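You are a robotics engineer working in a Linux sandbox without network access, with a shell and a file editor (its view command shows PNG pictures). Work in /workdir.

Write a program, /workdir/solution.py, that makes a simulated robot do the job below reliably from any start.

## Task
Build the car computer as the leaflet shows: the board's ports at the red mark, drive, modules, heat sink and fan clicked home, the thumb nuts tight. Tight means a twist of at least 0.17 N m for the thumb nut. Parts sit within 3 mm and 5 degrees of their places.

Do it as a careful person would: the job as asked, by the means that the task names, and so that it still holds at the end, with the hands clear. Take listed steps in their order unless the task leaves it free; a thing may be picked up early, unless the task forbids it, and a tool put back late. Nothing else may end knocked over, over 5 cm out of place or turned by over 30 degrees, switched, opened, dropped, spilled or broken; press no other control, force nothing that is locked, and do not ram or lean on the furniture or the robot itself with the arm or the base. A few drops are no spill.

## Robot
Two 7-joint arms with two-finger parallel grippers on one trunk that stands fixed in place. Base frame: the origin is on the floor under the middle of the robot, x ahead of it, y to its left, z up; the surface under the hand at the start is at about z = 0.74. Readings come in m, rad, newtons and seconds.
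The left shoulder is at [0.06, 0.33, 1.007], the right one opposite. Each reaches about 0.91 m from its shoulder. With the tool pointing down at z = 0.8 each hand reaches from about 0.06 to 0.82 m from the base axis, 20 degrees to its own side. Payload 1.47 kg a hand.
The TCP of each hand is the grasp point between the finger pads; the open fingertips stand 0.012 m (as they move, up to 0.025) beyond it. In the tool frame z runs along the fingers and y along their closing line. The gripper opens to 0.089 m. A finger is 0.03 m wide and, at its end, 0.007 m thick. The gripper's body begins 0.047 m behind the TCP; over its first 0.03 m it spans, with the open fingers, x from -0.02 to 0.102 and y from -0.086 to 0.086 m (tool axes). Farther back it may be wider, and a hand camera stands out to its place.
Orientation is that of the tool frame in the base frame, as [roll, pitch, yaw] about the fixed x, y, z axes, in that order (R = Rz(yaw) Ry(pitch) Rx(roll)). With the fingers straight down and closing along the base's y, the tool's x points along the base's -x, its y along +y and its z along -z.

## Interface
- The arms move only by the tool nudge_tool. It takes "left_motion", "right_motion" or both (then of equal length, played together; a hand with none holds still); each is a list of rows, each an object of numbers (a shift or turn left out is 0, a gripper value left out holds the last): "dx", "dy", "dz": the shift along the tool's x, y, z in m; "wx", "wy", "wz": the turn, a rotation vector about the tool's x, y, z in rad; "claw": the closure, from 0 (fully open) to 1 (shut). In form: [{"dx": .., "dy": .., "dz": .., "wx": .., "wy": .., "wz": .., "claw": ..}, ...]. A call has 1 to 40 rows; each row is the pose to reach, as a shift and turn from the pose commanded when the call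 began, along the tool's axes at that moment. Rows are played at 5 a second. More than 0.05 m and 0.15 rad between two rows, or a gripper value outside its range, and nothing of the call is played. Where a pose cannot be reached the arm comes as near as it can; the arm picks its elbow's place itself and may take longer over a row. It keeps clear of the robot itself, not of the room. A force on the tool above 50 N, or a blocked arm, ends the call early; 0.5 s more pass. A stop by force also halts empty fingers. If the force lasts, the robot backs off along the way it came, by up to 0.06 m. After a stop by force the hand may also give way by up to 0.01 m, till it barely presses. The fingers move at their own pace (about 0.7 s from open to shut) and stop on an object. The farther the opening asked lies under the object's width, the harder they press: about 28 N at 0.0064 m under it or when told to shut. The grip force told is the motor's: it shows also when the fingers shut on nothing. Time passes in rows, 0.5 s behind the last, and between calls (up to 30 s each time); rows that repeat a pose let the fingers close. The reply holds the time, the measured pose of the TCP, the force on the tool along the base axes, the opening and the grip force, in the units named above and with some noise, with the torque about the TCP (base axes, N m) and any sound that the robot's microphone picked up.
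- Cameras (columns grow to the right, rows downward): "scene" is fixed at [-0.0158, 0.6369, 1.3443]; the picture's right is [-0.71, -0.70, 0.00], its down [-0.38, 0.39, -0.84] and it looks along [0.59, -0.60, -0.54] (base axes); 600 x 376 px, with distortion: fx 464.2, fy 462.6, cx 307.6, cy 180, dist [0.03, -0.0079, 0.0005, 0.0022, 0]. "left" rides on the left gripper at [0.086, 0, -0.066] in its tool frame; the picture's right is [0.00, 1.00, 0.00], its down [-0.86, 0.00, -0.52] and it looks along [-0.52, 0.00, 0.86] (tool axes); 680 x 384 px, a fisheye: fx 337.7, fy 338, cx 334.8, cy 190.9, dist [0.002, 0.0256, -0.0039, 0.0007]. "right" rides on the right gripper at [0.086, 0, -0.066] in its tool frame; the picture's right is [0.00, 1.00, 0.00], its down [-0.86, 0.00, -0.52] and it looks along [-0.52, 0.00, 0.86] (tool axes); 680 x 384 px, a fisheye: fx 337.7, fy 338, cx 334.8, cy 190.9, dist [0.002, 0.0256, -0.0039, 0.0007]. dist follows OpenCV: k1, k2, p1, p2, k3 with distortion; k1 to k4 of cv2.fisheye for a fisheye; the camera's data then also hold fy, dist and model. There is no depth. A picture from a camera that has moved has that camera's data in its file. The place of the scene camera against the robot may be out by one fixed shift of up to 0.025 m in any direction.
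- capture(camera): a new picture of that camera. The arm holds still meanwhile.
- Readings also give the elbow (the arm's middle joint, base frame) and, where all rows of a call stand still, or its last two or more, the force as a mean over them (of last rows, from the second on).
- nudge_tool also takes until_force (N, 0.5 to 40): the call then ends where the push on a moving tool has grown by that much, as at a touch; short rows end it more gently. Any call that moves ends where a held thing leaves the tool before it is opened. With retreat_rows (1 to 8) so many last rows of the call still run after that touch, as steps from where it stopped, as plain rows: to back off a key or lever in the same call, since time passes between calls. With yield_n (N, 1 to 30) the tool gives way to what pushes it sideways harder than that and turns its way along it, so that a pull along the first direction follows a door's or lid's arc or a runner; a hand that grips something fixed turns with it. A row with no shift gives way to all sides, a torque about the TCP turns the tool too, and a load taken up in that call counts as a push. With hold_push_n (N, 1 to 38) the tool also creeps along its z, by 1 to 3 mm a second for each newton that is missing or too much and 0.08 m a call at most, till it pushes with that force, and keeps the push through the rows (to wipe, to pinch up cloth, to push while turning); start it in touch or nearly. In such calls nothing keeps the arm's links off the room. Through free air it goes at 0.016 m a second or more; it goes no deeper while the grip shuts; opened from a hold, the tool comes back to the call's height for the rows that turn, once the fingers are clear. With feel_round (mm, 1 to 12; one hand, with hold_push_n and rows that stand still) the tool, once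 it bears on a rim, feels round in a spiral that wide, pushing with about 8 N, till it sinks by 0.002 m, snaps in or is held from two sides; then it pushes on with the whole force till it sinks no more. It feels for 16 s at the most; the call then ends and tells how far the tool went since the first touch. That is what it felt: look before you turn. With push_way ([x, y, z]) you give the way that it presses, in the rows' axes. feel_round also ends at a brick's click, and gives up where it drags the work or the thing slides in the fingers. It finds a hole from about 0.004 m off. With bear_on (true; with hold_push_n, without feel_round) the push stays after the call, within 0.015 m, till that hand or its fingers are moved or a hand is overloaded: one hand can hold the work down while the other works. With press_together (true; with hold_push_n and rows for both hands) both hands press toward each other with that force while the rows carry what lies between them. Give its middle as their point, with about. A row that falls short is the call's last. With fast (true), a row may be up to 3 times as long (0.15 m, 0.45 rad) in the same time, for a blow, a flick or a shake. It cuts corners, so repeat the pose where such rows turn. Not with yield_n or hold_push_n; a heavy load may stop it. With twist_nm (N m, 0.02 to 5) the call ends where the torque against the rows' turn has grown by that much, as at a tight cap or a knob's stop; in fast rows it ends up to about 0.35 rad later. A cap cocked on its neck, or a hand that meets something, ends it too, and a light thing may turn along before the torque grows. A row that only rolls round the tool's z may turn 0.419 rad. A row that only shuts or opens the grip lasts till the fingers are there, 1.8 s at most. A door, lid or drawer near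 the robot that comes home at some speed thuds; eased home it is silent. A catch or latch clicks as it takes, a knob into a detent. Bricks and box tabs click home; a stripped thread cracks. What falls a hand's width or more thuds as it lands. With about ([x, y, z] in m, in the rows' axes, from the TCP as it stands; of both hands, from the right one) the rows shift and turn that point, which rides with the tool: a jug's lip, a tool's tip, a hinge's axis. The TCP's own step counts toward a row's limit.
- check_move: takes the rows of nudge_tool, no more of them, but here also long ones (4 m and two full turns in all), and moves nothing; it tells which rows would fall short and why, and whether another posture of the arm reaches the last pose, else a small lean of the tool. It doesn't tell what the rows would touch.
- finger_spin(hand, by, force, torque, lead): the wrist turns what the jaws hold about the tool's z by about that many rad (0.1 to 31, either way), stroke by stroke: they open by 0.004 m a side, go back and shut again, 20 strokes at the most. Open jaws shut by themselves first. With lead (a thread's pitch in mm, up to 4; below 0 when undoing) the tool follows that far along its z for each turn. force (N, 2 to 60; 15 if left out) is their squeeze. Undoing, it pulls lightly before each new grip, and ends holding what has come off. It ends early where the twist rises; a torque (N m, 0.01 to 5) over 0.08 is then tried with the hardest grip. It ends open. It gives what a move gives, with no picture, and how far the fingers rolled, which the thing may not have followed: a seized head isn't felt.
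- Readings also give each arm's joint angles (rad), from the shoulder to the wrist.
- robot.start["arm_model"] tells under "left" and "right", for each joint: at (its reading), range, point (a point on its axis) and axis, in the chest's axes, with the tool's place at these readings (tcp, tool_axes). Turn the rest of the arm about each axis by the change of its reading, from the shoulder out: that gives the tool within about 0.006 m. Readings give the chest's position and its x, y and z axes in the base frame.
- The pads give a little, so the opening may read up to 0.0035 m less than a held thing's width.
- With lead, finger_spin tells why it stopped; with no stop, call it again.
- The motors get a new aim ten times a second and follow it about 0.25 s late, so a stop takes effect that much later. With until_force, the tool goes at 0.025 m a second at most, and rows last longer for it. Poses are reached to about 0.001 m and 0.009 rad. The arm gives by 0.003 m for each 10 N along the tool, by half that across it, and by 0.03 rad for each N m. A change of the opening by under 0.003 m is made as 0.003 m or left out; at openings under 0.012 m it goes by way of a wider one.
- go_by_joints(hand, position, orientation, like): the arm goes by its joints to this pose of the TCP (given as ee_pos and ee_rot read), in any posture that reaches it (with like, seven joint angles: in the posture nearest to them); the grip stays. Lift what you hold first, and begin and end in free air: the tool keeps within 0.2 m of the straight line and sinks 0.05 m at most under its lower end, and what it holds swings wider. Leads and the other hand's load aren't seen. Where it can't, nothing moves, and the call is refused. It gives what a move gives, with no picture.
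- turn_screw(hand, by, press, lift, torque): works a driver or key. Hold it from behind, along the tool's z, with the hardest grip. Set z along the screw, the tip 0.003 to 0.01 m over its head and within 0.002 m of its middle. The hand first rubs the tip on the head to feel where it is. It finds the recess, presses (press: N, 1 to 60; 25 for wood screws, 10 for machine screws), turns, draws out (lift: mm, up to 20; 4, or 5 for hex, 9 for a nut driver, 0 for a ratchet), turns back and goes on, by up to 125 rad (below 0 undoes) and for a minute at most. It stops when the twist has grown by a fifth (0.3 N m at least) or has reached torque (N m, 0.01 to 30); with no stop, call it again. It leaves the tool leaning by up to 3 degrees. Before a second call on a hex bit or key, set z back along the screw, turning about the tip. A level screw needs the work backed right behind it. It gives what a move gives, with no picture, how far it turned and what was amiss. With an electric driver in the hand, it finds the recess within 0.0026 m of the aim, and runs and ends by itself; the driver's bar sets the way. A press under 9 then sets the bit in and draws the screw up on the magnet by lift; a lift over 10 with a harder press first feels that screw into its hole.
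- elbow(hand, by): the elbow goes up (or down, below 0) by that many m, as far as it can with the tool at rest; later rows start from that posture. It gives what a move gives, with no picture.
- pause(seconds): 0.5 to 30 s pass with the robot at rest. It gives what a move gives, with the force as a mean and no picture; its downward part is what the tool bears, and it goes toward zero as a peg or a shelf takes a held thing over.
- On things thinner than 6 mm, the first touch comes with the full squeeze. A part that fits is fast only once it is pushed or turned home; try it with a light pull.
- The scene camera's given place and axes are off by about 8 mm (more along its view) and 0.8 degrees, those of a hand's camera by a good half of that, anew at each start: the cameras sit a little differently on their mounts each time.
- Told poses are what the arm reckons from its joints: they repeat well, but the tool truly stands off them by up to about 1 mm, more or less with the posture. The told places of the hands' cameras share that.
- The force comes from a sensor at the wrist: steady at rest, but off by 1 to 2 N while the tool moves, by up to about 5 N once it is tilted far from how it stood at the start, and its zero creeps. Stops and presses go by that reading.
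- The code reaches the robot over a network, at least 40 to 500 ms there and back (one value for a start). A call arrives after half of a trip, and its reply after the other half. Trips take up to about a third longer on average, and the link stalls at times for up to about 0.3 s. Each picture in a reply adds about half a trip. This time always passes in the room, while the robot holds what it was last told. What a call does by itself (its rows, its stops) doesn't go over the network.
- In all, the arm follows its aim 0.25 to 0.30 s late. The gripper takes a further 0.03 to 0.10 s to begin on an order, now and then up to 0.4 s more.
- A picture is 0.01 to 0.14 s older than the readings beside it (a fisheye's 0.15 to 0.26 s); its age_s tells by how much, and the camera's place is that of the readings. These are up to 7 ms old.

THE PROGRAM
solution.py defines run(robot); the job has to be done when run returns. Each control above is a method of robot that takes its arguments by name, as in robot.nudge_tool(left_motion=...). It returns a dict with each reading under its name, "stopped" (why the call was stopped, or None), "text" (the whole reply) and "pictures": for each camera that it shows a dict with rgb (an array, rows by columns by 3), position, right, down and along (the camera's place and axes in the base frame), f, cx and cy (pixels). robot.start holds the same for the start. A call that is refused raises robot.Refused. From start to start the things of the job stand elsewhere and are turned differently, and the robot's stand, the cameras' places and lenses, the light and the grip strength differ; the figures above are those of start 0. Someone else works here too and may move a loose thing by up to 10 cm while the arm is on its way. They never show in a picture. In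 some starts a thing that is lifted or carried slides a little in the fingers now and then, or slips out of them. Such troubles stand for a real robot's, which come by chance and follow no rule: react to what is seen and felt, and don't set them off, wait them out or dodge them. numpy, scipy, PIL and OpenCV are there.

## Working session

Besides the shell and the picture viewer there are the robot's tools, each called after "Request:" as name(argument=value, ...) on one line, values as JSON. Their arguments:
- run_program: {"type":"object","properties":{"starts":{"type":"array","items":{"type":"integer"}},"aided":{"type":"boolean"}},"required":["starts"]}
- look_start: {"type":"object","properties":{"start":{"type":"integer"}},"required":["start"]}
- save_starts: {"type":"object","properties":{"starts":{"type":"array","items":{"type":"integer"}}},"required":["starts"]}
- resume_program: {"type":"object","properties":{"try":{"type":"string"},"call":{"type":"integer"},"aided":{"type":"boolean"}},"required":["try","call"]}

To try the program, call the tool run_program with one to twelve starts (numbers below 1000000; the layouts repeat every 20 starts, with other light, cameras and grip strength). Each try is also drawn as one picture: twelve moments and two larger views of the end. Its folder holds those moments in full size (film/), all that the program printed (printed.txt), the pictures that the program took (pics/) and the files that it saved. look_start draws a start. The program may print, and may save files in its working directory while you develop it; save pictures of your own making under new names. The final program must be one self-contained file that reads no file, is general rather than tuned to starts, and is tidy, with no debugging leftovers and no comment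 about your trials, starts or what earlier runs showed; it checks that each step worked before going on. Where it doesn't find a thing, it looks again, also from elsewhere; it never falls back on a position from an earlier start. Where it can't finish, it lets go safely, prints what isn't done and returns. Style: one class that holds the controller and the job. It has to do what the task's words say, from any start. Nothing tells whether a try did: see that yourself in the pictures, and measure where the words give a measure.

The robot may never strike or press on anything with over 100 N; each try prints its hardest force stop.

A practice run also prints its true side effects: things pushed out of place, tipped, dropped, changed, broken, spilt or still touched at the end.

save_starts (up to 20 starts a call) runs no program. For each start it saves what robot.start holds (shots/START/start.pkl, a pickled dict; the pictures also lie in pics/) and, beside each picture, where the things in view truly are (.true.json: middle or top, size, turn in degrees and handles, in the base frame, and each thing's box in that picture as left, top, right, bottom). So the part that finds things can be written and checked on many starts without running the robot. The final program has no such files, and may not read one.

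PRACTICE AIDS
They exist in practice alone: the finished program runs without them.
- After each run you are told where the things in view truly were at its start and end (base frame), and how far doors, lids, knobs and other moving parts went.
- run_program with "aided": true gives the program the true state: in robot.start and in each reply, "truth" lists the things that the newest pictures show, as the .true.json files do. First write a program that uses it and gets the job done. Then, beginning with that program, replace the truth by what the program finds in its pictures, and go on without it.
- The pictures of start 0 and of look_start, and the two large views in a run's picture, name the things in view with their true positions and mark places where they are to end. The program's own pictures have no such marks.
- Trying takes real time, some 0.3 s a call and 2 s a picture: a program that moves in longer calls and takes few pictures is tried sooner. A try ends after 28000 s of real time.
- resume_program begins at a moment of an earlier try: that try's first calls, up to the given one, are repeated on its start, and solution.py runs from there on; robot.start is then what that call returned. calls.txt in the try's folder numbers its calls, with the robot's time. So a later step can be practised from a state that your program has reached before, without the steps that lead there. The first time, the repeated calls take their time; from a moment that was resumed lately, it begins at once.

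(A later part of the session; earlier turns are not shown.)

```bash
cd /workdir; cat src/e_find.py; cat dev/dims.py
```

```text
# ---------------------------------------------------------------- finding things by their colours

# A colour is a set of bounds: weights on lightness, redness and blueness against the table's wood, and the least sum.
COOL, WARM, PALE, DEEP, LIGHT, DARK = (0, -1, 1), (0, 1, -1), (0, 1, 1), (0, -1, -1), (0.5, 0, 0), (-0.5, 0, 0)
COLOURS = dict(
    red=[((0, 1, 0.5), 0.33)], green=[(DEEP, 0.18), (COOL, 0.1)], yellow=[(DEEP, 0.2), (WARM, 0.3)],
    blue=[(COOL, 0.75), ((0, 0, 1), 0.42)], grey=[(COOL, 0.28), (WARM, -0.75), (PALE, -0.12)],
    glass=[(COOL, 0.12), (WARM, -0.42), (PALE, -0.12), (DARK, 0.0), (LIGHT, -0.45)],
    white=[(COOL, 0.15), (WARM, -0.6), (PALE, -0.12), (LIGHT, -0.25)], black=[(DARK, 0.35), (COOL, 0.05)],
    ivory=[(COOL, 0.08), (WARM, -0.6), (PALE, -0.12), (LIGHT, -0.35)],
    metal=[(COOL, 0.12), (WARM, -0.7), (PALE, -0.15)], chip=[(DARK, 0.42)],
    brown=[(WARM, -0.15), (COOL, -0.4), (DARK, 0.1), ((0, 2, 2), 0.06)],
    bare=[(WARM, -0.15), ((0, -2, -2), -0.06), (LIGHT, -0.35)],
    wood=[(WARM, -0.15), (COOL, -0.5), (PALE, -0.17), (DEEP, -0.27)])
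KEY_COLOUR = dict(chassis="grey", drive="blue", board="green", power="yellow", memory="green", sink="black",
                  fan="blue", spacer="red", cover="glass", nut="yellow")
ON_SIDE = [spin(x=np.pi / 2), spin(x=-np.pi / 2)]
RESTS = dict(power=ON_SIDE, memory=[spin(y=np.pi / 2)], spacer=ON_SIDE[:1], nut=[ON_SIDE[0], spin(x=0.8), spin(x=np.pi)],
             fan=ON_SIDE[:1], sink=ON_SIDE[:1] + [spin(y=np.pi / 2)])
ROUND = ("spacer", "nut")
MODULES = ("power", "memory")
TABLE = 0.74
CELL = 0.004


def tones(view):
    logs = np.log(cv2.GaussianBlur(view.image, (0, 0), 0.8) + 8)
    return np.dstack([logs[..., 1], logs[..., 0] - logs[..., 1], logs[..., 2] - logs[..., 1]])


def learn_wood(view):
    """Note how the bare table looks to this camera."""
    tone = tones(view)[::4, ::4].reshape(-1, 3)
    tone = tone[(np.abs(tone[:, 1] - 0.23) < 0.12) & (np.abs(tone[:, 2] + 0.35) < 0.15)]
    if len(tone) > 2000 or not view.eye.wood:
        view.eye.wood.append(np.median(tone[tone[:, 0] >= np.percentile(tone[:, 0], 60)], axis=0))


def colour_maps(view, colours, blockers):
    """How well each pixel shows each colour; a last layer tells where the view is free."""
    tone = tones(view) - np.median(view.eye.wood, axis=0).astype(np.float32)
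    layers = [np.min([np.clip((tone @ np.float32(w) - least) / 0.16 + 0.5, 0, 1) for w, least in COLOURS[c]], axis=0)
              for c in colours]
    rows, columns = tone.shape[:2]
    pixels = np.stack(np.meshgrid(np.arange(2, columns, 4), np.arange(2, rows, 4)), -1)
    camera = camera_of(view)
    rays = to_rays(view, pixels.reshape(-1, 2)) @ camera[:3, :3].T
    covered = hidden([(gripper_shape(view.opening), view.tool), *blockers], camera[:3, 3], camera[:3, 3] + 2 * rays)
    free = cv2.resize(cv2.erode((~covered).reshape(pixels.shape[:2]).astype(np.float32), None), (columns, rows))
    free[[0, -1]] = free[:, [0, -1]] = 0
    return np.dstack([layer * free for layer in layers] + [free])


@functools.lru_cache(maxsize=None)
def probes(kind):
    """Points on a thing's faces with their normals, colours and weights."""
    shape, random, found = SHAPES[kind], np.random.default_rng(1), {}
    for colour, is_round, low, high in zip(shape.colours, shape.round, shape.low, shape.high):
        half = (high - low) / 2
        areas = np.prod(half) / half
        axis = random.choice(3, 300, p=areas / areas.sum())
        normals = np.eye(3)[axis] * random.choice([-1, 1], (300, 1))
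        points = np.where(normals != 0, normals, random.uniform(-0.92, 0.92, (300, 3)))
        if is_round:
            normals[axis < 2] = points[axis < 2] = unit(points[axis < 2] * [1, 1, 0])
            points[axis < 2, 2] = random.uniform(-0.92, 0.92, np.sum(axis < 2))
        keep = np.hypot(*points.T[:2]) < (1.01 if is_round else 2)
        points = (low + high) / 2 + points * half
        keep &= clearance(shape, points + 0.6 * MM * normals) > 0.59 * MM
        keep &= (normals[:, 2] > -0.5) | (kind in RESTS)
        if colour in COLOURS:
            found.setdefault(colour, []).extend(np.c_[points, normals][keep])
    share = {colour: 60 if colour == KEY_COLOUR[kind] else 24 for colour in found}
    rows = np.vstack([random.permutation(found[colour])[:share[colour]] for colour in found])
    layer = np.concatenate([[k] * min(share[colour], len(found[colour])) for k, colour in enumerate(found)])
    return SimpleNamespace(points=rows[:, :3], normals=rows[:, 3:], layer=layer, colours=[*found, "wood"])


def lowest(shape, places):
    """Height of the shape's lowest point in each pose."""
    slope, half = places[..., 2, None, :3], (shape.high - shape.low) / 2
    flat = np.where(shape.round, np.hypot(slope[..., 0], slope[..., 1]) * half[:, 0],
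                    np.sum(np.abs(slope[..., :2]) * half[:, :2], -1))
    depth = np.sum(slope * (shape.low + half), -1) - flat - np.abs(slope[..., 2]) * half[:, 2]
    return places[..., 2, 3] + depth.min(-1)


def colour_score(kind, places, views, maps, detail=1.0):
    """For each pose, how well the pictures show the thing's colours there, and its ground around it."""
    shape, probe = SHAPES[kind], probes(kind)
    turns, origins = places[:, :3, :3].transpose(0, 2, 1), places[:, None, :3, 3]
    angles = (np.arange(24) + 0.5) * np.pi / 12
    ring = np.c_[np.cos(angles), np.sin(angles), 0 * angles]
    if kind in RESTS:
        ring = shape.middle[None] @ turns + origins + ring * (shape.radius + 6 * MM)
        ring[..., 2] = lowest(shape, places)[:, None]
    else:
        half = shape.half + 10 * MM
        ring = (shape.middle * [1, 1, 0] + half * ring / np.abs(ring).max(1, keepdims=True)) @ turns + origins
    points = np.concatenate([probe.points @ turns + origins, ring], 1).astype(np.float32)
    normals = np.concatenate([probe.normals @ turns, np.broadcast_to(UP, ring.shape)], 1)
    layer = np.r_[probe.layer, [len(probe.colours) - 1] * 24]
    shown = seen = 0
    for view, layers in zip(views, maps):
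        facing = np.clip(3 * np.sum(normals * unit(camera_of(view)[:3, 3] - points), -1), 0, 1)
        column, row = np.clip(np.rint(project(view, points)), 0, np.array(layers.shape[1::-1]) - 1).astype(int).T
        shown, seen = shown + facing * layers[row.T, column.T, layer], seen + facing * layers[row.T, column.T, -1]
    groups = np.eye(len(probe.colours))[layer]
    share = shown @ groups / (seen @ groups + 0.15 * groups.sum(0))
    key = probe.colours.index(KEY_COLOUR[kind])
    weights = np.full(len(probe.colours), detail)
    weights[[key, -1]] = 2, 1.5
    return (np.exp(np.log(share + 0.15) @ weights / weights.sum()) - 0.15) * np.minimum(1, 4 * share[:, key])


def jiggle(places, pivot, scale, random):
    """Copies of the poses, shifted and turned at random about a point of the thing."""
    steps = random.normal(size=(len(places), 6)) * scale
    moved = places.copy()
    moved[:, :3, :3] = Rotation.from_rotvec(steps[:, 3:]).as_matrix() @ places[:, :3, :3]
    moved[:, :3, 3] += steps[:, :3] + (places - moved)[:, :3, :3] @ pivot
    return moved


def propose(kind, views, maps, region):
    """Likely poses of a thing, the best first, with its middle and its foot between the region's two corners."""
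    shape, probe, random = SHAPES[kind], probes(kind), np.random.default_rng(len(views))
    key, pivot, size = probe.colours.index(KEY_COLOUR[kind]), shape.middle, 2 * shape.radius
    rests, (low, high), loose = np.array([np.eye(4)] * 2 + RESTS.get(kind, [])), region, kind != "chassis"

    def score(places, detail):
        spots = np.c_[(places[:, :3, :3] @ pivot + places[:, :3, 3])[:, :2], lowest(shape, places)]
        outside = np.abs(np.clip(spots, low - 0.002, high + 0.002) - spots).sum(1)
        return colour_score(kind, places, views, maps, detail) - 20 * outside

    seeds = []
    for view, layers in zip(views, maps):
        pixels = np.argwhere(layers[..., key] > 0.6)[:, ::-1]
        spots = on_level(view, pixels, (low[2] + high[2]) / 2)[:, :2]
        border = size / 2 + high[2] - low[2]
        keep = np.all((spots > low[:2] - border) & (spots < high[:2] + border), 1)
        if keep.sum() > 3:
            _, cell, crowd = np.unique(spots[keep] // size @ [1, 1000], return_inverse=True, return_counts=True)
            odds, count = 1 / np.maximum(crowd[cell], 20), 6000 // len(views)
            places = jiggle(rests[random.integers(len(rests), size=count)], pivot, [0, 0, 0, 0, 0, 100], random)
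            places[:, 2, 3] += random.uniform(low[2], high[2], count) - lowest(shape, places)
            anchors = np.einsum("nij,nj->ni", places[:, :3, :3], random.choice(probe.points[probe.layer == key], count))
            chosen = random.choice(pixels[keep], count, p=odds / odds.sum())
            places[:, :3, 3] = on_level(view, chosen, places[:, 2, 3] + anchors[:, 2]) - anchors
            seeds.append(places)
    if not seeds:
        return []
    places = np.concatenate(seeds)
    scores = score(places, 0.3)
    scale = np.array([0.1 * size, 0.1 * size, 0.004 * loose, 0.12 * loose, 0.12 * loose, 0.25])
    for shrink, count in zip((1, 0.7, 0.5, 0.4, 0.3, 0.2, 0.15, 0.1), (24, 24, 16, 16, 12, 12, 12, 12)):
        best = places[distinct(places, scores, pivot, 0.3 * size, count)]
        brood = jiggle(np.repeat(best, 50, axis=0), pivot, scale * shrink, random)
        places = np.concatenate([brood] + [best @ spin(z=k * np.pi / 2) for k in range(4)])
        scores = score(places, 1.3 - shrink)
    best = distinct(places, scores, pivot, 0.3 * size, 8)
    return [places[k] for k in best if scores[k] > max(0.15, 0.6 * scores.max())]


def distinct(places, scores, pivot, apart, count):
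    """Indices of the best poses; of those near one another only a few, and only if they are turned differently."""
    middles, scores, chosen = places[:, :3, :3] @ pivot + places[:, :3, 3], scores.copy(), []
    for _ in range(count):
        k = int(np.argmax(scores))
        close = np.linalg.norm(middles - middles[k], axis=1) < apart
        alike = np.sum(places[:, :3, :3] * places[k, :3, :3], (1, 2)) > 2.5
        scores[close] -= 0.12
        scores[close & alike] = -np.inf
        chosen.append(k)
    return chosen


def at_rest(kind, place, rests):
    """The poses near this one in which a thing lies on the table, a mat or its rails in one of the given ways."""
    ups, up = [rest[2, :3] for rest in rests], place[2, :3]
    if kind in ROUND:
        ups = [np.r_[unit(up[:2] + 1e-6) * np.hypot(*other[:2]), other[2]] for other in ups]
    middle = carry(place, SHAPES[kind].middle)
    place = shift(*middle) @ swing(place[:3, :3] @ max(ups, key=up.dot), UP) @ shift(*-middle) @ place
    foot = lowest(SHAPES[kind], place) - TABLE
    return [shift(z=height - foot) @ place for height in (0, 0.008, 0.017) if abs(height - foot) < 0.0115]


def on_table(place):
    return shift(*place[:2, 3], TABLE) @ spin(z=heading(place))


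def is_borne(kind, place, ground):
    """Whether a thing in this pose stands on something, and not in it."""
    points = carry(place, SHAPES[kind].points)
    if np.mean(distance_from(ground, points + 0.003 * UP) < 0) > 0.05:
        return False
    return points[:, 2].min() < TABLE + 0.002 or gap([(SHAPES[kind], shift(z=-0.0015) @ place)], ground, MM) < 0


def fit_level(kind, place, views, blockers, reaches):
    """Fit a thing that can only slide and turn on the level."""
    axes = place[2, :3] ** 2
    spread = np.r_[0.0006 * axes + 0.01 * (1 - axes), 0.2 * axes + 0.004 * (1 - axes)]
    return fit(SHAPES[kind], place, views, spread, reaches, blockers)


def measure(kind, place, views, blockers, reaches=(6, 4, 3, 2, 2)):
    """Fit a loose thing; it is taken to be at rest on a level, unless the pictures say otherwise."""
    free = fit(SHAPES[kind], place, views, [0.01, 0.01, 0.01, 0.2, 0.2, 0.2], reaches, blockers)
    starts = at_rest(kind, free.pose, [np.eye(4), *RESTS.get(kind, [])])
    if tilt(free.pose) > 0.1:
        starts += at_rest(kind, place, [np.eye(4)])
    starts = [start for start in starts if is_borne(kind, start, blockers)]
    free.match *= 0.93
    return max([free] + [fit_level(kind, start, views, blockers, reaches) for start in starts], key=lambda r: r.match)


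def detect(kind, views, region, others, ground, hints=()):
    """The ways in which the views may show a thing of this kind among the others, the best first."""
    maps = [colour_maps(view, probes(kind).colours, others) for view in views]

    def rate(place):
        result = measure(kind, place, views, others + ground, (8, 6, 4, 3, 2, 2))
        result.score = result.match * np.sqrt(max(colour_score(kind, result.pose[None], views, maps)[0], 0))
        return result

    results = sorted(map(rate, [*hints, *propose(kind, views, maps, region)]), key=lambda result: -result.score)
    if kind in MODULES:
        lengthwise = np.eye(3)[SHAPES[kind].half.argmax()]
        results += [rate(result.pose @ shift(*step * MM * lengthwise)) for result in results[:2] for step in (-15, -7, 7, 15)]
    return sorted(results, key=lambda result: -result.score)


def from_above(views, colours, points):
    """How well the views show each of the colours at a grid of points; zero where none of them sees it."""
    seen = sum(sample(colour_maps(view, colours, []), project(view, points)) for view in views)
    return np.moveaxis(seen[..., :-1] / (seen[..., -1:] + 0.1), -1, 0)


def level_grid(middle, reach, height):
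    steps = np.arange(-reach, reach + CELL / 2, CELL)
    return np.dstack(np.broadcast_arrays(middle[0] + steps[:, None], middle[1] + steps, height))


def find_patch(views, colour, size, middle):
    """The pose of a rectangle of this colour and size on the bare table, near the middle and facing the robot."""
    points = level_grid(middle, 0.4, TABLE + 0.007)
    inside, outside = from_above(views, [colour, "bare"], points)
    cells = np.rint(np.array(size[::-1]) / CELL / 2).astype(int) * 2 + 1
    found, count = [], len(points)
    for yaw in np.arange(-24, 25, 1.5):
        turn = cv2.getRotationMatrix2D((count // 2, count // 2), -yaw, 1)
        turned = cv2.warpAffine(inside - outside, turn, (count, count))
        small, large = (cv2.boxFilter(turned, -1, (cells + more).tolist(), normalize=False) for more in (0, 12))
        near = (2 * small - large)[count // 4:-count // 4, count // 4:-count // 4]
        row, column = np.array(np.unravel_index(near.argmax(), near.shape)) + count // 4 - count // 2
        found.append((near.max(), shift(*middle[:2], TABLE) @ spin(z=np.radians(yaw)) @ shift(row * CELL, column * CELL)))
    return max(found, key=lambda entry: entry[0])[1]


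def find_corner(views, middle):
    """The table's near right corner, where its bare wood ends at the floor and at the wall."""
    points = level_grid(middle, 0.7, TABLE)
    bare, = from_above(views, ["bare"], points)
    corner = []
    for axis, first, last, breadth in ((0, -0.4, -0.12, 0.35), (1, -0.68, -0.42, 0.15)):
        along, across = np.moveaxis(points[..., axis] - middle[axis], axis, 0)[:, 0], np.abs(points[..., 1 - axis] - middle[1 - axis])
        profile = np.mean(bare, axis=1 - axis, where=across < breadth)
        rise = np.convolve(profile, [1] * 4 + [0] + [-1] * 4, "same") * (along > first) * (along < last)
        corner.append(middle[axis] + along[rise.argmax()])
    return corner
import sys,pickle,time
exec(''.join(open(f'src/{f}.py').read() for f in ('a_head','b_shapes','c_parts','c2_hand','d_sight','e_find','e2_grips','f1_move','f2_see','f3_plan','f4_job')))
np.set_printoptions(precision=2,suppress=True,linewidth=170)
NOM=pose([0.0864,0,-0.0664],[-0.426,-0.426,1.5284])
def mkview(pic,tool,eye,opening=0.089):
    v=make_view(pic,tool,eye,opening); v.rgb=pic['rgb']; return v
def load5():
    L=pickle.load(open('runs/004_start5/log.pkl','rb')); C=pickle.load(open('dev/corr5.pkl','rb')); V=[]
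    for l,c in zip(L,C):
        p=l['pic']; u,_,v=np.linalg.svd(np.c_[p['right'],p['down'],p['along']]); cam=pose(p['position'],u@v)@pose(c[:3],c[3:])
        r=l['read']; h=l['hand']; tool=pose(r[h+'_ee_pos'],Rotation.from_euler('xyz',r[h+'_ee_rot']).as_matrix())
        w=mkview(p,tool,SimpleNamespace(mount=invert(tool)@cam),r[h+'_gripper_width']); w.tag=l['tag']; w.hand=h; V.append(w)
    return V
def fmask(v):
    w=v.opening*500; t=tip_length(v.opening)*1e3
    return make_shape(both_ways(box(None,-18,18,w-2,w+16,t-50,t+2)+box(None,-18,18,w-8,w+50,t-90,t-36)))
def edges_of(shape,T,v,R,extra=(),mask=True):
    e=visible_edges(shape,T,v,([(fmask(v),v.tool)] if mask else [])+list(extra)); e.off,e.w=match_edges(shape,e,v,R); e.uv=e.pixels; return e
def fitdims(solids,T,Vs,freeze=(),iters=10,flat=True,extra=(),sd0=0.001,ties=(),fixz=False,vs=1,Rs=(6,5,4,4,3,3,3,2,2,2,2,2,2,2)):
    solids=[(c,r,l.copy(),h.copy()) for c,r,l,h in solids]; s0=np.array([np.r_[l,h] for _,_,l,h in solids])
    for it in range(iters):
        sh=make_shape(solids,1.5); R=Rs[it]; A=[];b=[];ws=[]; n=len(solids); M=[]
        for vi,v in enumerate(Vs):
            m=edges_of(sh,T,v,R,extra); M.append(m); G=m.slope; J=np.zeros((len(G),6+6*n+6*len(Vs))); J[:,:3]=G; J[:,3:6]=np.cross(m.points,G); J[:,6+6*n+6*vi:12+6*n+6*vi]=J[:,:6]
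            own=m.owner; lo,hi=sh.low[own],sh.high[own]; f=(m.points-lo)/np.maximum(hi-lo,1e-6)
            for k in range(3):
                J[np.arange(len(own)),6+6*own+k]=G[:,k]*(1-f[:,k]); J[np.arange(len(own)),9+6*own+k]=G[:,k]*f[:,k]
            A.append(J);b.append(m.off);ws.append(m.w)
        A=np.vstack(A);b=np.concatenate(b);w0=np.concatenate(ws); x=np.zeros(A.shape[1]); cur=np.array([np.r_[l,h] for _,_,l,h in solids])
        sd=np.full((n,6),sd0 if it>=2 else 1e-6)
        for i,k in freeze: sd[i,k]=1e-7
        pri=np.r_[1e-2,1e-2,1e-7 if fixz else 1e-2,[1e-6 if flat else 1]*2,1,sd.ravel(),np.tile([1e-4*vs]*3+[3e-4]*3,len(Vs))]; mu=np.r_[np.zeros(6),(s0-cur).ravel(),np.zeros(6*len(Vs))]
        for _ in range(4):
            w=w0/(1+((A@x-b)/(R*0.25))**2); H=A.T@(A*w[:,None])+np.diag(1/pri**2); 
            for i,(c,r,l,h) in enumerate(solids):
                cs=[]
                if r: e=np.zeros(len(x)); e[6+6*i+np.array([0,3,1,4])]=[-1,1,1,-1]; cs.append(e)
                if h[2]-l[2]<1e-4: e=np.zeros(len(x)); e[6+6*i+np.array([2,5])]=[-1,1]; cs.append(e)
                for e in cs: H+=np.outer(e,e)*1e14
            for (i,k),(j,l),s in ties:
                e=np.zeros(len(x)); e[6+6*i+k]=1; e[6+6*j+l]=-s; H+=np.outer(e,e)*1e14
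            x=np.linalg.solve(H,A.T@(w*b)+mu/pri**2)
        T=T@pose(x[:3],x[3:6]); cur=cur+x[6:6+6*n].reshape(n,6); solids=[(c,r,q[:3],q[3:]) for (c,r,_,_),q in zip(solids,cur)]
    print('pose',T[:3,3]*1e3,np.degrees(heading(T)).round(2),'tilt',np.degrees(tilt(T)).round(2),'rms',np.sqrt(np.average((A@x-b)**2,weights=w)).round(2))
    se=np.sqrt(np.diag(np.linalg.inv(H)))[6:6+6*n].reshape(n,6)
    for (c,r,l,h),e in zip(solids,se):
        v=np.c_[l,h].ravel()*1e3; e=np.c_[e[:3],e[3:]].ravel()
        print('  ',c,'rod' if r else 'box',' '.join(f'{a:.1f}'+('?' if q>4e-4 else '') for a,q in zip(v,e)))
    return T,solids,M
def overlay(v,m,size=(600,420),zmax=7):
    c=(m.uv.min(0)+m.uv.max(0))/2; z=min(min(np.array(size)/(np.ptp(m.uv,axis=0)+16)),zmax); A=np.array([[-z,0,size[0]/2+z*c[0]],[0,-z,size[1]/2+z*c[1]]])
    im=cv2.warpAffine((255*(np.clip(v.image[...,::-1],0,255)/255.)**0.7).astype(np.uint8),A,size,flags=cv2.INTER_CUBIC)
    for p,o,w in zip(m.uv,m.off,m.w):
        q=A@np.r_[p,1]; cv2.circle(im,(int(q[0]*16),int(q[1]*16)),12,(255,255,0) if abs(o)<0.8 and w>0.2 else (255,0,255),-1,cv2.LINE_AA,4)
    return im
def grid(ims,cols,f='pics/m.png'):
    while len(ims)%cols: ims.append(np.zeros_like(ims[0]))
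    cv2.imwrite(f,np.vstack([np.hstack(ims[i:i+cols]) for i in range(0,len(ims),cols)]))
def crop(v,P,r,size=(400,300)):
    c=project(v,np.array(P)); d=np.linalg.norm(camera_of(v)[:3,3]-P); z=size[0]/(2*r/d*338)
    A=np.array([[-z,0,size[0]/2+z*c[0]],[0,-z,size[1]/2+z*c[1]]])
    return cv2.warpAffine((255*(np.clip(v.image[...,::-1],0,255)/255.)**0.7).astype(np.uint8),A,size,flags=cv2.INTER_CUBIC)
def P0(x,y,z,yaw): return shift(x,y,z)@spin(z=np.radians(yaw))
def symties(i): return [((i,0),(i,3),-1),((i,1),(i,4),-1)]
NAMES={'computer chassis':'chassis','main board':'board','clear cover':'cover','red spacer':'spacer','disk drive':'drive','heat sink':'sink','cooling fan':'fan','memory module':'memory','power module':'power','thumb nut':'nut'}
def truth(n):
    import json,glob
    out={}
    for t in json.load(open(glob.glob(f'shots/{n%20}/pics/*scene*.true.json')[0]))['things']: out.setdefault(NAMES[t['name']],[]).append(t)
    return out
def loadlog(f):
    L=pickle.load(open(f,'rb')); eyes={h:SimpleNamespace(mount=MOUNT.copy(),wood=[]) for h in HANDS}; V=[]
    for l in L:
        if 'tool' not in l:
            r=l['read']; h=l['hand']; l['tool']=pose(r[h+'_ee_pos'],Rotation.from_euler('xyz',r[h+'_ee_rot']).as_matrix()); l['opening']=r[h+'_gripper_width']
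        v=mkview(l['pic'],l['tool'],eyes[l['hand']],l['opening']); v.tag=l['tag']; v.hand=l['hand']; v.truth=l.get('truth'); learn_wood(v); V.append(v)
    return V,eyes
LOGS={5:'runs/004_start5/log.pkl',1:'runs/006_start1/log.pkl',3:'runs/006_start3/log.pkl',10:'runs/006_start10/log.pkl',13:'runs/006_start13/log.pkl'}
def loadrun(d):
    import glob,json
    L=pickle.load(open(d+'/log.pkl','rb')); L=L['views'] if isinstance(L,dict) else L
    F=sorted([f for f in glob.glob(d+'/pics/*.png') if not f.split('/')[-1].startswith('000') and 'scene' not in f],key=lambda f:int(f.split('/')[-1].split('_')[0]))
    eyes={h:SimpleNamespace(mount=MOUNT.copy(),wood=[]) for h in HANDS}; V=[]
    for l,f in zip(L,F[-len(L):] if len(F)>len(L) else F):
        p=json.load(open(f[:-3]+'json')); p['rgb']=cv2.imread(f)[...,::-1]
        v=mkview(p,l['tool'],eyes[l['hand']],l['opening']); v.tag=l['tag']; v.hand=l['hand']; v.file=f; v.meta=l
        if 'mount' in l: v.eye.mount=l['mount']
        if l['tag'] in('chassis','survey'): learn_wood(v)
        V.append(v)
    return V,eyes
NEW=[20,21,22,23,24,26,27,28,30,32,34]
```

```bash
cd /workdir; for k in 41 43 45 46 47 49 50 53 54 55 56 59; do echo "## $k $(wc -l < runs/014_start$k/dev.txt) $(tail -1 runs/014_start$k/dev.txt)"; grep -E "TROUBLE|CRASH|SKIP|TIME" runs/014_start$k/dev.txt | cut -c1-170; done
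```

```text
## 41 251 [1901] END
[ 254] TROUBLE  stopped (left hand): the held thing left the tool; the commanded pose is now the measured one
[ 380] TROUBLE  go_by_joints was refused: it found no way there; nothing moved
[ 381] TROUBLE in recover go_by_joints was refused: it found no way there; nothing moved
[ 382] TROUBLE in recover go_by_joints was refused: it found no way there; nothing moved
[ 383] TROUBLE in recover go_by_joints was refused: it found no way there; nothing moved
[ 383] SKIP power
## 43 248 [1961] END
## 45 953 [1784] END
[   8] TROUBLE at start stopped (right hand): the arm was blocked (forearm on something outside); the commanded pose is now the measured one
[  14] TROUBLE at start stopped (right hand): the arm was blocked (forearm on something outside); the commanded pose is now the measured one
[ 500] TROUBLE  the sink is not where it was
[1543] TROUBLE  the nut is not where it was
## 46 487 [2703] END
[ 474] TROUBLE  the sink has slipped out of the fingers
[ 780] TROUBLE  the fan does not go in
[ 898] TROUBLE  the sink is not where it was
[1128] TROUBLE  the fan does not go in
[1409] TROUBLE  the fan does not go in
[1604] TROUBLE  the fan does not go in
[1604] SKIP fan
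[2470] TROUBLE  go_by_joints was refused: it found no way there; nothing moved
[2703] TIME UP
## 47 258 [2136] END
[ 215] TROUBLE  the board has slipped out of the fingers
[1008] TROUBLE  go_by_joints was refused: it found no way there; nothing moved
## 49 250 [1845] END
[ 945] TROUBLE  the nut is not where it was
## 50 283 [2239] END
[ 946] TROUBLE  the spacer has not stayed on its post
[1000] TROUBLE  there is no way to bring the spacer to its place
[1051] TROUBLE  there is no way to bring the spacer to its place
[1102] TROUBLE  there is no way to bring the spacer to its place
[1152] TROUBLE  there is no way to bring the spacer to its place
[1152] SKIP spacer
## 53 250 [1857] END
[ 320] TROUBLE  the memory has slipped out of the fingers
[ 358] TROUBLE  there is no way to bring the memory to its place
[ 390] TROUBLE  there is no way to bring the memory to its place
[ 423] TROUBLE  there is no way to bring the memory to its place
[ 456] TROUBLE  there is no way to bring the memory to its place
[ 456] SKIP memory
[1341] TROUBLE  the nut has been moved
## 54 302 [2543] END
[ 305] TROUBLE  go_by_joints was refused: it found no way there; nothing moved
[ 403] TROUBLE  go_by_joints was refused: it found no way there; nothing moved
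[ 498] TROUBLE  go_by_joints was refused: it found no way there; nothing moved
[ 591] TROUBLE  go_by_joints was refused: it found no way there; nothing moved
[ 692] TROUBLE  go_by_joints was refused: it found no way there; nothing moved
[ 692] SKIP power
[1185] TROUBLE  the spacer has slipped out of the fingers
[2294] TROUBLE  stopped (right hand): the held thing left the tool; the commanded pose is now the measured one
## 55 390 [2432] END
[ 249] TROUBLE  go_by_joints was refused: it found no way there; nothing moved
[ 325] TROUBLE  go_by_joints was refused: it found no way there; nothing moved
[ 400] TROUBLE  go_by_joints was refused: it found no way there; nothing moved
[ 480] TROUBLE  go_by_joints was refused: it found no way there; nothing moved
[ 554] TROUBLE  go_by_joints was refused: it found no way there; nothing moved
[ 554] SKIP power
[ 760] TROUBLE  the sink is not where it was
[ 798] TROUBLE  the sink is not where it was
[ 836] TROUBLE  the sink is not where it was
[1069] TROUBLE  the fan does not go in
[1228] TROUBLE  the sink is not where it was
[1228] SKIP fan
## 56 835 [1678] END
[  12] TROUBLE at start stopped (right hand): the arm was blocked (forearm on something outside); the commanded pose is now the measured one
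## 59 272 [1814] END
[ 478] TROUBLE  the sink is not where it was
```

```bash
cd /workdir; cut -c1-210 runs/014_start43/dev.txt | head -150
```

```text
[   4]     ! 5 elbow left hand out of reach, approached as far as the arm can: row 1
[   6]     ! 6 elbow right hand out of reach, approached as far as the arm can: row 1
[  29] calib right 0.87 [650.3  44.8 739.5] [ 3.5  3.7  3.7 -0.4 -0.4 -0.4]
[  65] calib left 0.87 [650.   45.  739.7] [  1.4  -0.4 -10.7  -0.7   0.1  -0.2]
[  79]   find board 0.62(0.72)[732 382 767]<[0 1 1] y1 t18/17> | rest []
[  79]   find drive 0.72(0.86)[555 456 754]<[ 0 -1  1] y-0 t0/0> | rest [0.28]
[  79]   find fan 0.70(0.74)[563 248 754]<[0 0 0] y-0 t0/0> | rest [0.33, 0.32]
[  79]   find sink 0.67(0.75)[554 328 756]<[-1  0 -1] y-89 t5/0> | rest [0.28, 0.28]
[  79]   find cover 0.64(0.73)[ 709 -133  767]<[0 0 0] y1 t7/7> | rest [0.21, 0.2]
[  79]   find spacer 0.87(0.95)[ 570 -196  770]<[0 0 1] t0/0> 0.81(0.91)[ 581 -156  770]<[0 0 1] t0/0> 0.79(0.88)[ 472 -188  761]<[-1 -1  0] t0/0> 0.78(0.87)[ 581 -104  769]<[0 0 0] t0/0> | rest [0.3, 0.02]
[  79]   find nut 0.81(0.89)[ 541 -260  756]<[0 0 1] t0/0> 0.80(0.89)[ 449 -299  748]<[ 1 -1  1] t0/0> 0.79(0.90)[ 523 -156  756]<[0 0 1] t0/0> 0.65(0.83)[521 -90 756]<[0 0 1] t0/0> | rest [0.35, 0.35]
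[  79]   find memory 0.51(0.67)[711 278 763]<[1 0 0] y-1 t0/0> | rest [0.4, 0.4]
[  79]   find power 0.73(0.89)[608 310 754]<[0 0 1] y-0 t90/91> | rest [0.32, 0.23]
[  79] ===== drive try 0 call 51
[  79] take chassis left c5.6 w62 d5 slant 0/0 open 67/67 v16
[ 130]   last 0.84/577 [-0.2 -0.  -0.  -0.  -0.   0. ] <[0 0] y-0 t0/0> w 62.0
[ 136] SLIDE chassis True [-40.  10.   0.]
[ 136] look_round [612.   54.3 787.1] v 17
[ 152]   chassis [613.2  54.4 740.2] 9.0 <[ 0 -1] y-0 t0/0>
[ 152] inspect drive v 20
[ 168]   find drive 0.63(0.82)[556 456 753]<[ 1 -1  0] y-0 t0/0> | rest [0.27, 0.23]
[ 168] take drive left c0.6 w54 d9 slant 0/0 open 68/68 v22
[ 185]   last 0.83/236 [-0.6 -0.1 -0.1  0.3 -0.1 -0. ] <[ 1 -1  0] y-0 t0/0> w 53.9
[ 193]   load 0.57/0.57/236  [-0.1  0.1 -0.2  0.1 -0.6 -0.2] <[0 0 1] y0 t0/1>
[ 193]   base v23 0.90/502 [-0.4 -0.  -0.4  0.1] <[ 0 -1] y0 t0/0>
[ 199]   load 0.60/0.60/236  [-0.1 -0.  -0.   0.1 -0.1 -0. ] <[-1 -1  1] y0 t0/0>
[ 199]   base v24 0.81/501 [-0.1  0.1  0.   0. ] <[ 0 -1] y0 t0/0>
[ 202]     down [ 0.  -0.1  2.1] F [ 0.  -0.4  0.1] M [ 5 -2  1]
[ 205]     ! 109 nudge_tool heard: snap
[ 205]     push 30.0 r0.0 [ 0.6 -0.3 -0.7] F [-0.8  0.9 28. ] M [13 15 -3]
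[ 208]     push 1.0 r0.0 [-1.4  1.4 -0.7] F [ 0.7 -1.1  2.3] M [24 19  3]
[ 210] ===== board try 0 call 112
[ 210] inspect board v 25
[ 224]   find board 0.56(0.68)[732 381 767]<[0 0 1] y1 t18/17> | rest []
[ 224] take board left c6.9 w10 d4 slant 6/11 open 24/24 v27
[ 240]   last 0.76/654 [-0.3 -0.2 -0.3  0.2  0.  -0.1] <[0 0 1] y1 t18/17> w 9.6
[ 252]   load 0.65/0.66/536  [-0.2 -0.2 -0.1  0.1  0.2 -0.1] <[0 0 1] y0 t0/1>
[ 252]   base v28 0.84/257 [-1.3  0.7 -0.2 -0.1] <[ 0 -1] y-0 t0/0>
[ 255]   load 0.66/0.66/536  [-0.1 -0.1  0.2  0.  -0.1  0. ] <[ 0 -1  1] y0 t1/1>
[ 255]   base v29 0.85/244 [ 0.2 -0.  -0.1  0.1] <[ 1 -1] y0 t0/0>
[ 266]     down [0.4 0.7 2. ] F [-0.7  0.2  0.5] M [-5 -1 -4]
[ 270]   confirm v30 0.65/656 [ 0.7  0.7  1.3 -0.2 -0.3 -0. ] <[ 0 -1  1] y-0 t0/0> seat <[ 0 -1  0] y0 t0/0>
[ 270] ===== power try 0 call 148
[ 270] inspect power v 31
[ 290]   find power 0.57(0.70)[608 310 754]<[0 0 1] y-0 t90/91> | rest [0.22, 0.21]
[ 290] take power left c6.6 w44 d6 slant 45/45 open 58/58 v33
[ 316]   last 0.53/122 [-0.1  0.5 -0.5 -0.1 -0.1  0.1] <[0 0 1] y-0 t90/91> w 44.0
[ 318] put [471.8 254.8 740. ] t0
[ 331]   load 0.50/0.52/112  [-1.4 -0.   1.6 -0.1  0.6  0.1] <[0 0 1] y-0 t0/1>
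[ 338] inspect power v 35
[ 355]   find power 0.54(0.74)[472 254 757]<[ 0 -1  1] y0 t0/0> | rest [0.22, 0.21]
[ 355] take power left c0.0 w10 d15 slant 0/0 open 24/24 v37
[ 377]   last 0.77/94 [ 0.1 -0.1 -0.1 -0.2 -0.   0. ] <[ 0 -1  1] y0 t0/0> w 9.9
[ 384]   load 0.79/0.79/46  [ 0.1 -0.1  0.   0.   0.  -0. ] <[-1  0  1] y-0 t0/0>
[ 384]   base v38 0.76/675 [-0.5  1.8  0.9 -0.1] <[-1  0  1] y-0 t0/0>
[ 389]   load 0.78/0.79/46  [ 0.  -0.   0.1  0.  -0.1 -0. ] <[0 0 1] y-0 t0/0>
[ 389]   base v39 0.78/554 [ 0.  -0.4  0.1  0.1] <[-1  0  1] y-0 t0/0>
[ 396]     down [0.3 0.  5.8] F [-0.3  0.2 -1. ] M [-1 -3  0]
[ 412]     ! 221 nudge_tool the left tool went since the first touch: [0.0, 0.0012, -0.0057] | heard: snap | stopped in row 3 (left hand): it sank and bears again, or is held from two sides; the commanded pose 
[ 412]     feel [-0.9 -0.1 -0.2] F [ 0.1 -0.1 -0.6] M [ 3 -4  0]
[ 414]     push 1.0 r0.0 [-0.9 -0.1 -0.2] F [-0.3 -0.2  1.2] M [ 8 -4  6]
[ 417] ===== memory try 0 call 224
[ 417] inspect memory v 40
[ 435]   find memory 0.41(0.60)[711 278 762]<[ 1  0 -1] y0 t0/0> | rest [0.29, 0.28]
[ 435] take memory left c0.0 w4 d15 slant 0/0 open 18/18 v42
[ 456]   last 0.64/132 [-0.  -0.2 -0.   0.   0.1 -0.7] <[ 1  0 -1] y-0 t0/0> w 3.7
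[ 466]   load 0.56/0.54/54  [ 0.  -0.1  1.4  0.  -0.  -0.1] <[ 0  0 -1] y-0 t0/0>
[ 466]   base v43 0.75/648 [1.4 0.6 0.1 0. ] <[0 1 1] y0 t0/0>
[ 471]   load 0.71/0.70/53  [-0.   0.1 -0.2 -0.1  0.   0.1] <[ 0  0 -1] y0 t0/0>
[ 471]   base v44 0.70/514 [-0.2 -0.4  0.4  0. ] <[0 0 1] y0 t0/0>
[ 478]     down [-0.1 -1.   4.2] F [-0.2  0.1 -1.5] M [ 2 -1 -2]
[ 484]     ! 264 nudge_tool the left tool went since the first touch: [-0.0002, 0.0001, -0.006] | heard: snap | stopped in row 3 (left hand): it sank and bears again, or is held from two sides; the commanded po
[ 484]     feel [ 0.1 -1.1 -2.3] F [-0.2  0.3 -0.8] M [ 3 -6 -3]
[ 487]     push 1.0 r0.0 [-0.  -1.2 -2.3] F [ 0.2 -0.2 -0.1] M [ 3 -2 -1]
[ 489] ===== sink try 0 call 267
[ 489] inspect sink v 45
[ 506]   find sink 0.63(0.76)[555 328 758]<[0 0 1] y90 t0/0> | rest [0.23, 0.2]
[ 506] take sink left c0.0 w46 d12 slant 0/0 open 60/60 v47
[ 522]   last 0.64/178 [-0.1  0.8 -0.4  0.1 -0.  -0.1] <[0 0 1] y-0 t0/0> w 45.9
[ 528]   load 0.84/0.79/149  [ 0.4 -0.1 -0.9  0.1  0.2 -0.2] <[0 0 1] y0 t0/0>
[ 528]   base v48 0.58/485 [ 0.  -0.3 -0.2 -0.2] <[0 0 1] y-0 t0/0>
[ 533]   load 0.80/0.81/147  [ 0.4  0.  -0.3  0.   0.1  0.1] <[0 0 1] y-0 t0/0>
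[ 533]   base v49 0.63/346 [-0.2 -0.2  0.1  0.1] <[0 0 1] y-0 t0/0>
[ 540]     down [ 0.1 -0.2  1.6] F [-0.4 -0.2  0.5] M [ 7 -5  0]
[ 543]     ! 302 nudge_tool heard: snap
[ 543]     push 30.0 r0.0 [ 0.3 -0.6 -1.7] F [-2.8  1.1 28.5] M [ 7 12  2]
[ 545]     push 1.0 r0.0 [-1.4  0.5 -1.6] F [ 2.1 -1.7  1.2] M [18 14  1]
[ 548] ===== fan try 0 call 305
[ 548] inspect fan v 50
[ 564]   find fan 0.62(0.70)[562 248 754]<[ 0 -1  0] y-0 t0/0> | rest [0.22, 0.21]
[ 564] take fan left c0.4 w40 d7 slant 0/0 open 54/54 v52
[ 585]   last 0.68/86 [ 0.2  1.2 -0.4 -0.1 -0.   0. ] <[ 0 -1  0] y-0 t0/0> w 40.0
[ 593]   load 0.61/0.54/86  [ 0.9  0.   0.1  0.  -3.2 -0. ] <[-1 -1  0] y0 t0/1>
[ 593]   base v53 0.65/132 [-2.   0.7  0.6  0. ] <[ 0 -1  2] y-0 t0/0>
[ 597]   load 0.65/0.71/83  [ 1.   0.1 -0.7  0.  -0.1 -0. ] <[0 0 0] y0 t0/1>
[ 597]   base v54 0.44/68 [ 0.3  0.1  0.4 -0.5] <[0 0 2] y-1 t0/0>
[ 604]     down [-0.5  0.4 -0.2] F [-0.4 -0.1  0.3] M [ 1 -8 -1]
[ 607]     ! 345 nudge_tool heard: snap
[ 607]     push 30.0 r0.0 [-1.1 -0.6 -1.7] F [-1.2  0.6 29.7] M [12 -5  0]
[ 609]     push 1.0 r0.0 [-0.4  0.8 -1.5] F [-0.1 -0.9  1.8] M [ 18 -12  -1]
[ 612] ===== spacer try 0 call 348
[ 612] inspect spacer v 55
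[ 635]   find spacer 0.72(0.80)[ 581 -104  769]<[0 0 0] t0/0> | rest [0.15]
[ 635] take spacer right c1.0 w14 d15 slant 0/0 open 28/22 v57
[ 658]   last 0.93/66 [ 0.5 -0.1  0.  -0.2 -0.4 -0. ] <[0 0 1] t1/0> w 12.7
[ 665]   load 0.39/0.46/32  [-4.4  0.   3.6  0.  -3.4  0. ] <[ 0 -1  0] t1/0>
[ 665]   base v58 0.86/247 [ 0.7 -1.  -2.2  0.6] <[ 0 -1] y0 t0/0>
[ 668]   load 0.51/0.61/26 SLID [-1.8 -0.   0.9 -0.  -0.4  0. ] <[-1 -2  0] t0/0>
[ 668]   base v59 0.81/246 [-0.2 -0.1 -0.1 -0. ] <[ 0 -1] y-0 t0/0>
[ 675]     down [-0.7  0.6 56.8] F [ 1.2  0.5 -0.3] M [-7 17 -1]
[ 678]     push 2.5 r0.7 [-1.1  0.5 56.8] F [ 0.  -0.2  3.3] M [-10  20  -1]
[ 680]     down [-1.2  0.5 56.8] F [ 1.1  0.5 -0.1] M [-7 14 -1]
[ 684]     push 2.5 r1.4 [-2.1  1.4 56.7] F [2.1 0.1 2.3] M [-5 14 -2]
[ 686]     down [-1.9  1.3 56.7] F [0.9 0.2 0.5] M [-4 15 -2]
[ 691]     push 2.5 r2.1 [-2.3  1.9 56.7] F [1.7 0.4 1.3] M [-7 14 -1]
[ 692]     down [-2.   1.6 56.7] F [0.8 0.1 1.5] M [-10  19  -1]
[ 694]   load 0.52/0.52/25  [ 0.1 -0.1  0.  -0.   0.2  0. ] <[-1 -1 -1] t0/0>
[ 694]   base v60 0.88/246 [-0.1 -0.  -0.4 -0. ] <[ 0 -1] y-0 t0/0>
[ 697]   load 0.61/0.60/25  [-0.3 -0.   0.3 -0.   0.1  0. ] <[-2 -2  0] t0/0>
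[ 697]   base v61 0.83/248 [0.1 0.1 0.1 0. ] <[ 0 -1] y-0 t0/0>
[ 704]     down [ 0.8 -0.5 56.3] F [ 0.8  0.1 -0.5] M [-8 18 -2]
[ 708]     push 2.5 r0.7 [ 0.8 -0.4 56.2] F [-0.4 -0.7  2. ] M [-11  22  -2]
[ 710]     down [ 1.2 -0.3 41.9] F [ 0.5  0.  -0.3] M [-9 17 -1]
[ 713]     push 2.5 r0.7 [ 1.1 -0.3 41.8] F [-1.  -0.6  3.1] M [-10  21  -1]
[ 715]     down [ 1.2 -0.1 41.8] F [0.2 0.  1.1] M [-8 18 -1]
[ 719]     push 2.5 r1.4 [ 1.2  0.2 29.7] F [-0.1  0.4 -0.8] M [-6 17 -1]
[ 722]     down [ 1.4  0.2 -0. ] F [0.8 0.3 0. ] M [-5 17 -1]
[ 726]   confirm v62 0.76/66 [-0.1  0.1  2.  -0.1 -0.9 -0. ] <[ 0 -1  1] t1/0> seat <[ 0 -1  0] t0/0>
[ 726] ===== spacer try 0 call 417
[ 726] inspect spacer v 63
[ 745]   find spacer 0.80(0.88)[ 581 -155  770]<[0 1 1] t0/0> | rest [0.33, 0.18]
[ 745] take spacer right c1.4 w14 d15 slant 0/0 open 28/22 v65
[ 766]   last 0.93/66 [ 0.9  0.2  0.  -0.  -0.5 -0. ] <[0 0 1] t0/0> w 13.6
[ 775]   load 0.57/0.61/32  [ 0.5 -0.1 -2.2  0.1 -2.   0. ] <[0 0 1] t0/0>
[ 775]   base v66 0.80/342 [ 0.6  0.2  0.5 -0.1] <[1 0] y-0 t0/0>
[ 777]   load 0.61/0.67/38  [-1.7 -0.1  1.9 -0.   0.5  0. ] <[0 0 1] t1/1>
[ 777]   base v67 0.81/332 [-0.2 -0.3 -0.2  0.1] <[ 0 -1] y-0 t0/0>
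[ 788]     down [-0.4 -0.6  1.1] F [1.1 0.4 0.3] M [-8 15 -2]
[ 792]   confirm v68 0.77/66 [-0.1 -0.3  0.9  0.2 -1.   0. ] <[0 0 1] t1/0> seat <[ 0 -1  0] t0/0>
[ 792] ===== spacer try 0 call 461
[ 792] inspect spacer v 69
[ 810]   find spacer 0.79(0.88)[ 569 -196  770]<[-1  0  1] t0/0> | rest [0.17]
[ 810]   find nut 0.80(0.89)[ 523 -225  756]<[0 0 1] t0/0> | rest [0.14]
[ 810]   GONE ['nut']
[ 810] take spacer right c2.5 w14 d15 slant 0/0 open 28/22 v71
[ 834]   last 0.92/66 [ 0.4  0.   0.  -0.  -0.5  0. ] <[-1  0  1] t0/0> w 13.6
[ 843]   load 0.67/0.59/36  [-0.6 -0.1 -0.  -0.1 -0.9  0. ] <[0 0 0] t0/0>
[ 843]   base v72 0.83/261 [-0.3 -0.1  0.1 -0. ] <[ 0 -1] y-0 t0/0>
[ 846]   load 0.66/0.71/37  [-1.1  0.   1.2 -0.   0.6 -0. ] <[0 0 0] t0/0>
[ 846]   base v73 0.81/253 [-0.3 -0.1 -0.1 -0. ] <[ 0 -1] y-0 t0/0>
```

```bash
cd /workdir; cut -c1-200 runs/014_start43/dev.txt | tail -n +170 | grep -v "  find\|inspect"; grep -n "go_by_joints" runs/014_start55/calls.txt | sed -n '30,40p' | cut -c1-400
```

```text
[ 957] take cover right c0.3 w12 d15 slant 7/0 open 26/26 v83
[ 980]   last 0.78/257 [ 0.5  0.1  0.1 -0.1 -0.4  0. ] <[-1 -1  1] y0 t7/7> w 12.1
[ 988]   load 0.71/0.72/214  [-0.   0.  -0.2 -0.  -0.2 -0.3] <[0 0 1] y0 t0/0>
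[ 988]   base v84 0.69/241 [-0.5  0.4  0.  -0. ] <[0 0] y0 t0/0>
[ 992]   load 0.68/0.69/214  [-0.   0.  -0.  -0.  -0.1  0. ] <[ 0 -1  0] y-0 t0/0>
[ 992]   base v85 0.69/224 [-0.2 -0.2 -0.4 -0. ] <[ 0 -1] y-0 t0/0>
[1000]     down [-0.1  0.5  1.6] F [ 0.9  0.9 -0.5] M [-10  11  -3]
[1004]   confirm v86 0.72/257 [-0.3  0.3  1.5 -0.2 -0.2 -0.4] <[0 0 1] y-0 t0/0> seat <[0 0 0] y-0 t0/0>
[1004] ===== nut try 0 call 595
[1022] take nut right c0.0 w25 d11 slant 0/0 open 39/39 v89
[1042]   last 0.87/54 [ 0.3 -0.1 -0.3 -0.   0.1 -0. ] <[0 0 1] t0/0> w 24.5
[1048]   load 0.81/0.78/43  [-0.9 -0.   1.1 -0.  -0.6  0. ] <[0 0 0] t0/1>
[1048]   base v90 0.80/173 [-0.3  0.3 -0.1  0.1] <[0 0] y0 t0/0>
[1051]   load 0.79/0.75/43  [-1.1 -0.1  1.1 -0.  -0.9  0. ] <[0 0 1] t0/1>
[1051]   base v91 0.83/164 [ 0.1 -0.5  0.2 -0.1] <[ 0 -1] y-0 t0/0>
[1055]     down [-0.1 -0.1  7. ] F [0.6 1.  0.4] M [-12  10  -1]
[1058]     push 3.0 r0.0 [-0.1 -0.   6.9] F [0.2 0.6 3.9] M [-10  15  -2]
[1122]     ! 632 finger_spin fingers rolled: 19.024 | strokes: 7
[1182]     ! 633 finger_spin fingers rolled: 15.708 | strokes: 6
[1215]     ! 634 finger_spin fingers rolled: 3.176 | strokes: 4 | stopped: the twist at the wrist rose to the torque asked for
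[1218]   confirm v92 0.91/54 [ 0.4 -0.1  0.2  0.5  0.3  0. ] <[-1  0  0] t1/0> seat <[0 0 0] t0/0>
[1218] ===== nut try 0 call 637
[1236] take nut right c0.4 w25 d11 slant 0/0 open 39/39 v95
[1254]   last 0.92/54 [ 0.7  0.  -0.5 -0.   0.1  0. ] <[0 0 1] t0/0> w 24.8
[1264]   load 0.77/0.77/47  [-0.8 -0.   0.1  0.  -0.7  0. ] <[ 1 -1  0] t0/1>
[1264]   base v96 0.73/234 [ 0.1 -0.1 -0.1  0.1] <[0 0] y0 t0/0>
[1267]   load 0.73/0.75/47  [-0.5 -0.   0.4 -0.  -0.7 -0. ] <[ 0 -1  0] t0/1>
[1267]   base v97 0.77/200 [-0.1 -0.1  0.2 -0. ] <[0 0] y0 t0/0>
[1275]     down [ 0.2 -0.2  6.7] F [1.6 1.7 0.2] M [-29  12  -2]
[1277]     push 3.0 r0.0 [ 0.2 -0.2  6.7] F [0.5 0.6 3.5] M [-26  14  -3]
[1339]     ! 674 finger_spin fingers rolled: 18.675 | strokes: 7
[1400]     ! 675 finger_spin fingers rolled: 15.708 | strokes: 6
[1433]     ! 676 finger_spin fingers rolled: 3.595 | strokes: 4 | stopped: the twist at the wrist rose to the torque asked for
[1436]   confirm v98 0.92/54 [ 0.6 -0.5 -0.1  0.5  0.6  0. ] <[-1  0  0] t1/0> seat <[0 0 0] t0/0>
[1436] ===== nut try 0 call 679
[1454] take nut right c1.7 w25 d11 slant 0/0 open 39/39 v101
[1475]   last 0.88/54 [ 0.4 -0.1 -0.1  0.1  0.   0. ] <[0 0 2] t0/0> w 24.8
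[1484]   load 0.80/0.80/46  [-1.3  0.1  1.   0.  -0.6  0. ] <[1 0 1] t0/2>
[1484]   base v102 0.81/217 [-1.   0.  -0.3  0.1] <[0 0] y0 t0/0>
[1487]   load 0.75/0.77/47  [-1.   0.   0.8  0.  -0.8 -0. ] <[ 0 -1  1] t0/1>
[1487]   base v103 0.82/213 [-0.2 -0.   0.4 -0. ] <[0 0] y0 t0/0>
[1494]     down [-0.6  0.2  6.9] F [1.5 1.5 0.2] M [-24  12  -2]
[1497]     push 3.0 r0.0 [-0.6  0.2  6.9] F [0.1 0.9 2.8] M [-28  16  -3]
[1559]     ! 720 finger_spin fingers rolled: 18.675 | strokes: 7
[1619]     ! 721 finger_spin fingers rolled: 15.708 | strokes: 6
[1652]     ! 722 finger_spin fingers rolled: 3.595 | strokes: 4 | stopped: the twist at the wrist rose to the torque asked for
[1655]   confirm v104 0.92/54 [ 0.2  0.3 -0.  -0.   0.   0. ] <[-1 -1  0] t0/0> seat <[-1 -1  0] t0/0>
[1655] ===== nut try 0 call 725
[1674] take nut right c0.0 w25 d11 slant 0/0 open 39/39 v107
[1695]   last 0.88/54 [ 0.7  0.1 -0.9  0.   0.2  0. ] <[0 0 2] t0/0> w 24.8
[1697] put [ 521.8 -145.2  748. ] t0
[1706]   load 0.80/0.76/44  [-0.6 -0.   0.8 -0.  -0.6 -0. ] <[0 0 1] t0/0>
[1732] take nut left c0.6 w25 d11 slant 0/0 open 39/39 v111
[1758]   last 0.90/54 [ 0.6 -0.2 -0.3 -0.1  0.1 -0. ] <[0 0 1] t0/0> w 23.9
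[1768]   load 0.79/0.76/41  [-0.7 -0.1  0.9 -0.   0.3 -0. ] <[0 0 1] t0/0>
[1768]   base v112 0.90/190 [ 0.9  0.4 -0.1 -0. ] <[1 0] y0 t0/0>
[1770]   load 0.78/0.78/41  [-1.3 -0.   1.2  0.  -0.8  0. ] <[0 0 1] t0/1>
[1770]   base v113 0.91/170 [-0.1 -0.2  0.1 -0.1] <[0 0] y-0 t0/0>
[1774]     down [ 0.3 -0.1  6.5] F [-0.5 -0.1  0.3] M [ 7 -3 -3]
[1776]     push 3.0 r0.0 [ 0.3 -0.1  6.5] F [-1.3 -0.3  3.6] M [10 -5 -4]
[1839]     ! 798 finger_spin fingers rolled: 18.675 | strokes: 7
[1899]     ! 799 finger_spin fingers rolled: 15.708 | strokes: 6
[1933]     ! 800 finger_spin fingers rolled: 3.595 | strokes: 4 | stopped: the twist at the wrist rose to the torque asked for
[1935]   confirm v114 0.90/54 [ 0.4 -0.2  0.2  0.3  0.2  0. ] <[0 0 1] t0/0> seat <[ 1 -1  0] t0/0>
[1935] take cover left c2.4 w48 d15 slant 0/0 open 62/56 v115
[1953]   last 0.70/206 [ 0.3 -0.1  0.9 -0.   0.2  0.2] <[0 0 1] y0 t0/0> w 49.9
[1959] SLIDE cover True [0. 0. 0.]
[1961] END
156:156 260.4 s go_by_joints
159:159 264.4 s go_by_joints
162:162 269.0 s go_by_joints
165:165 273.1 s go_by_joints
166:166 277.0 s go_by_joints
176:176 292.8 s go_by_joints
181:181 301.1 s go_by_joints
186:186 311.4 s go_by_joints
197:197 330.5 s go_by_joints
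198:198 335.1 s go_by_joints
201:201 338.6 s go_by_joints
```

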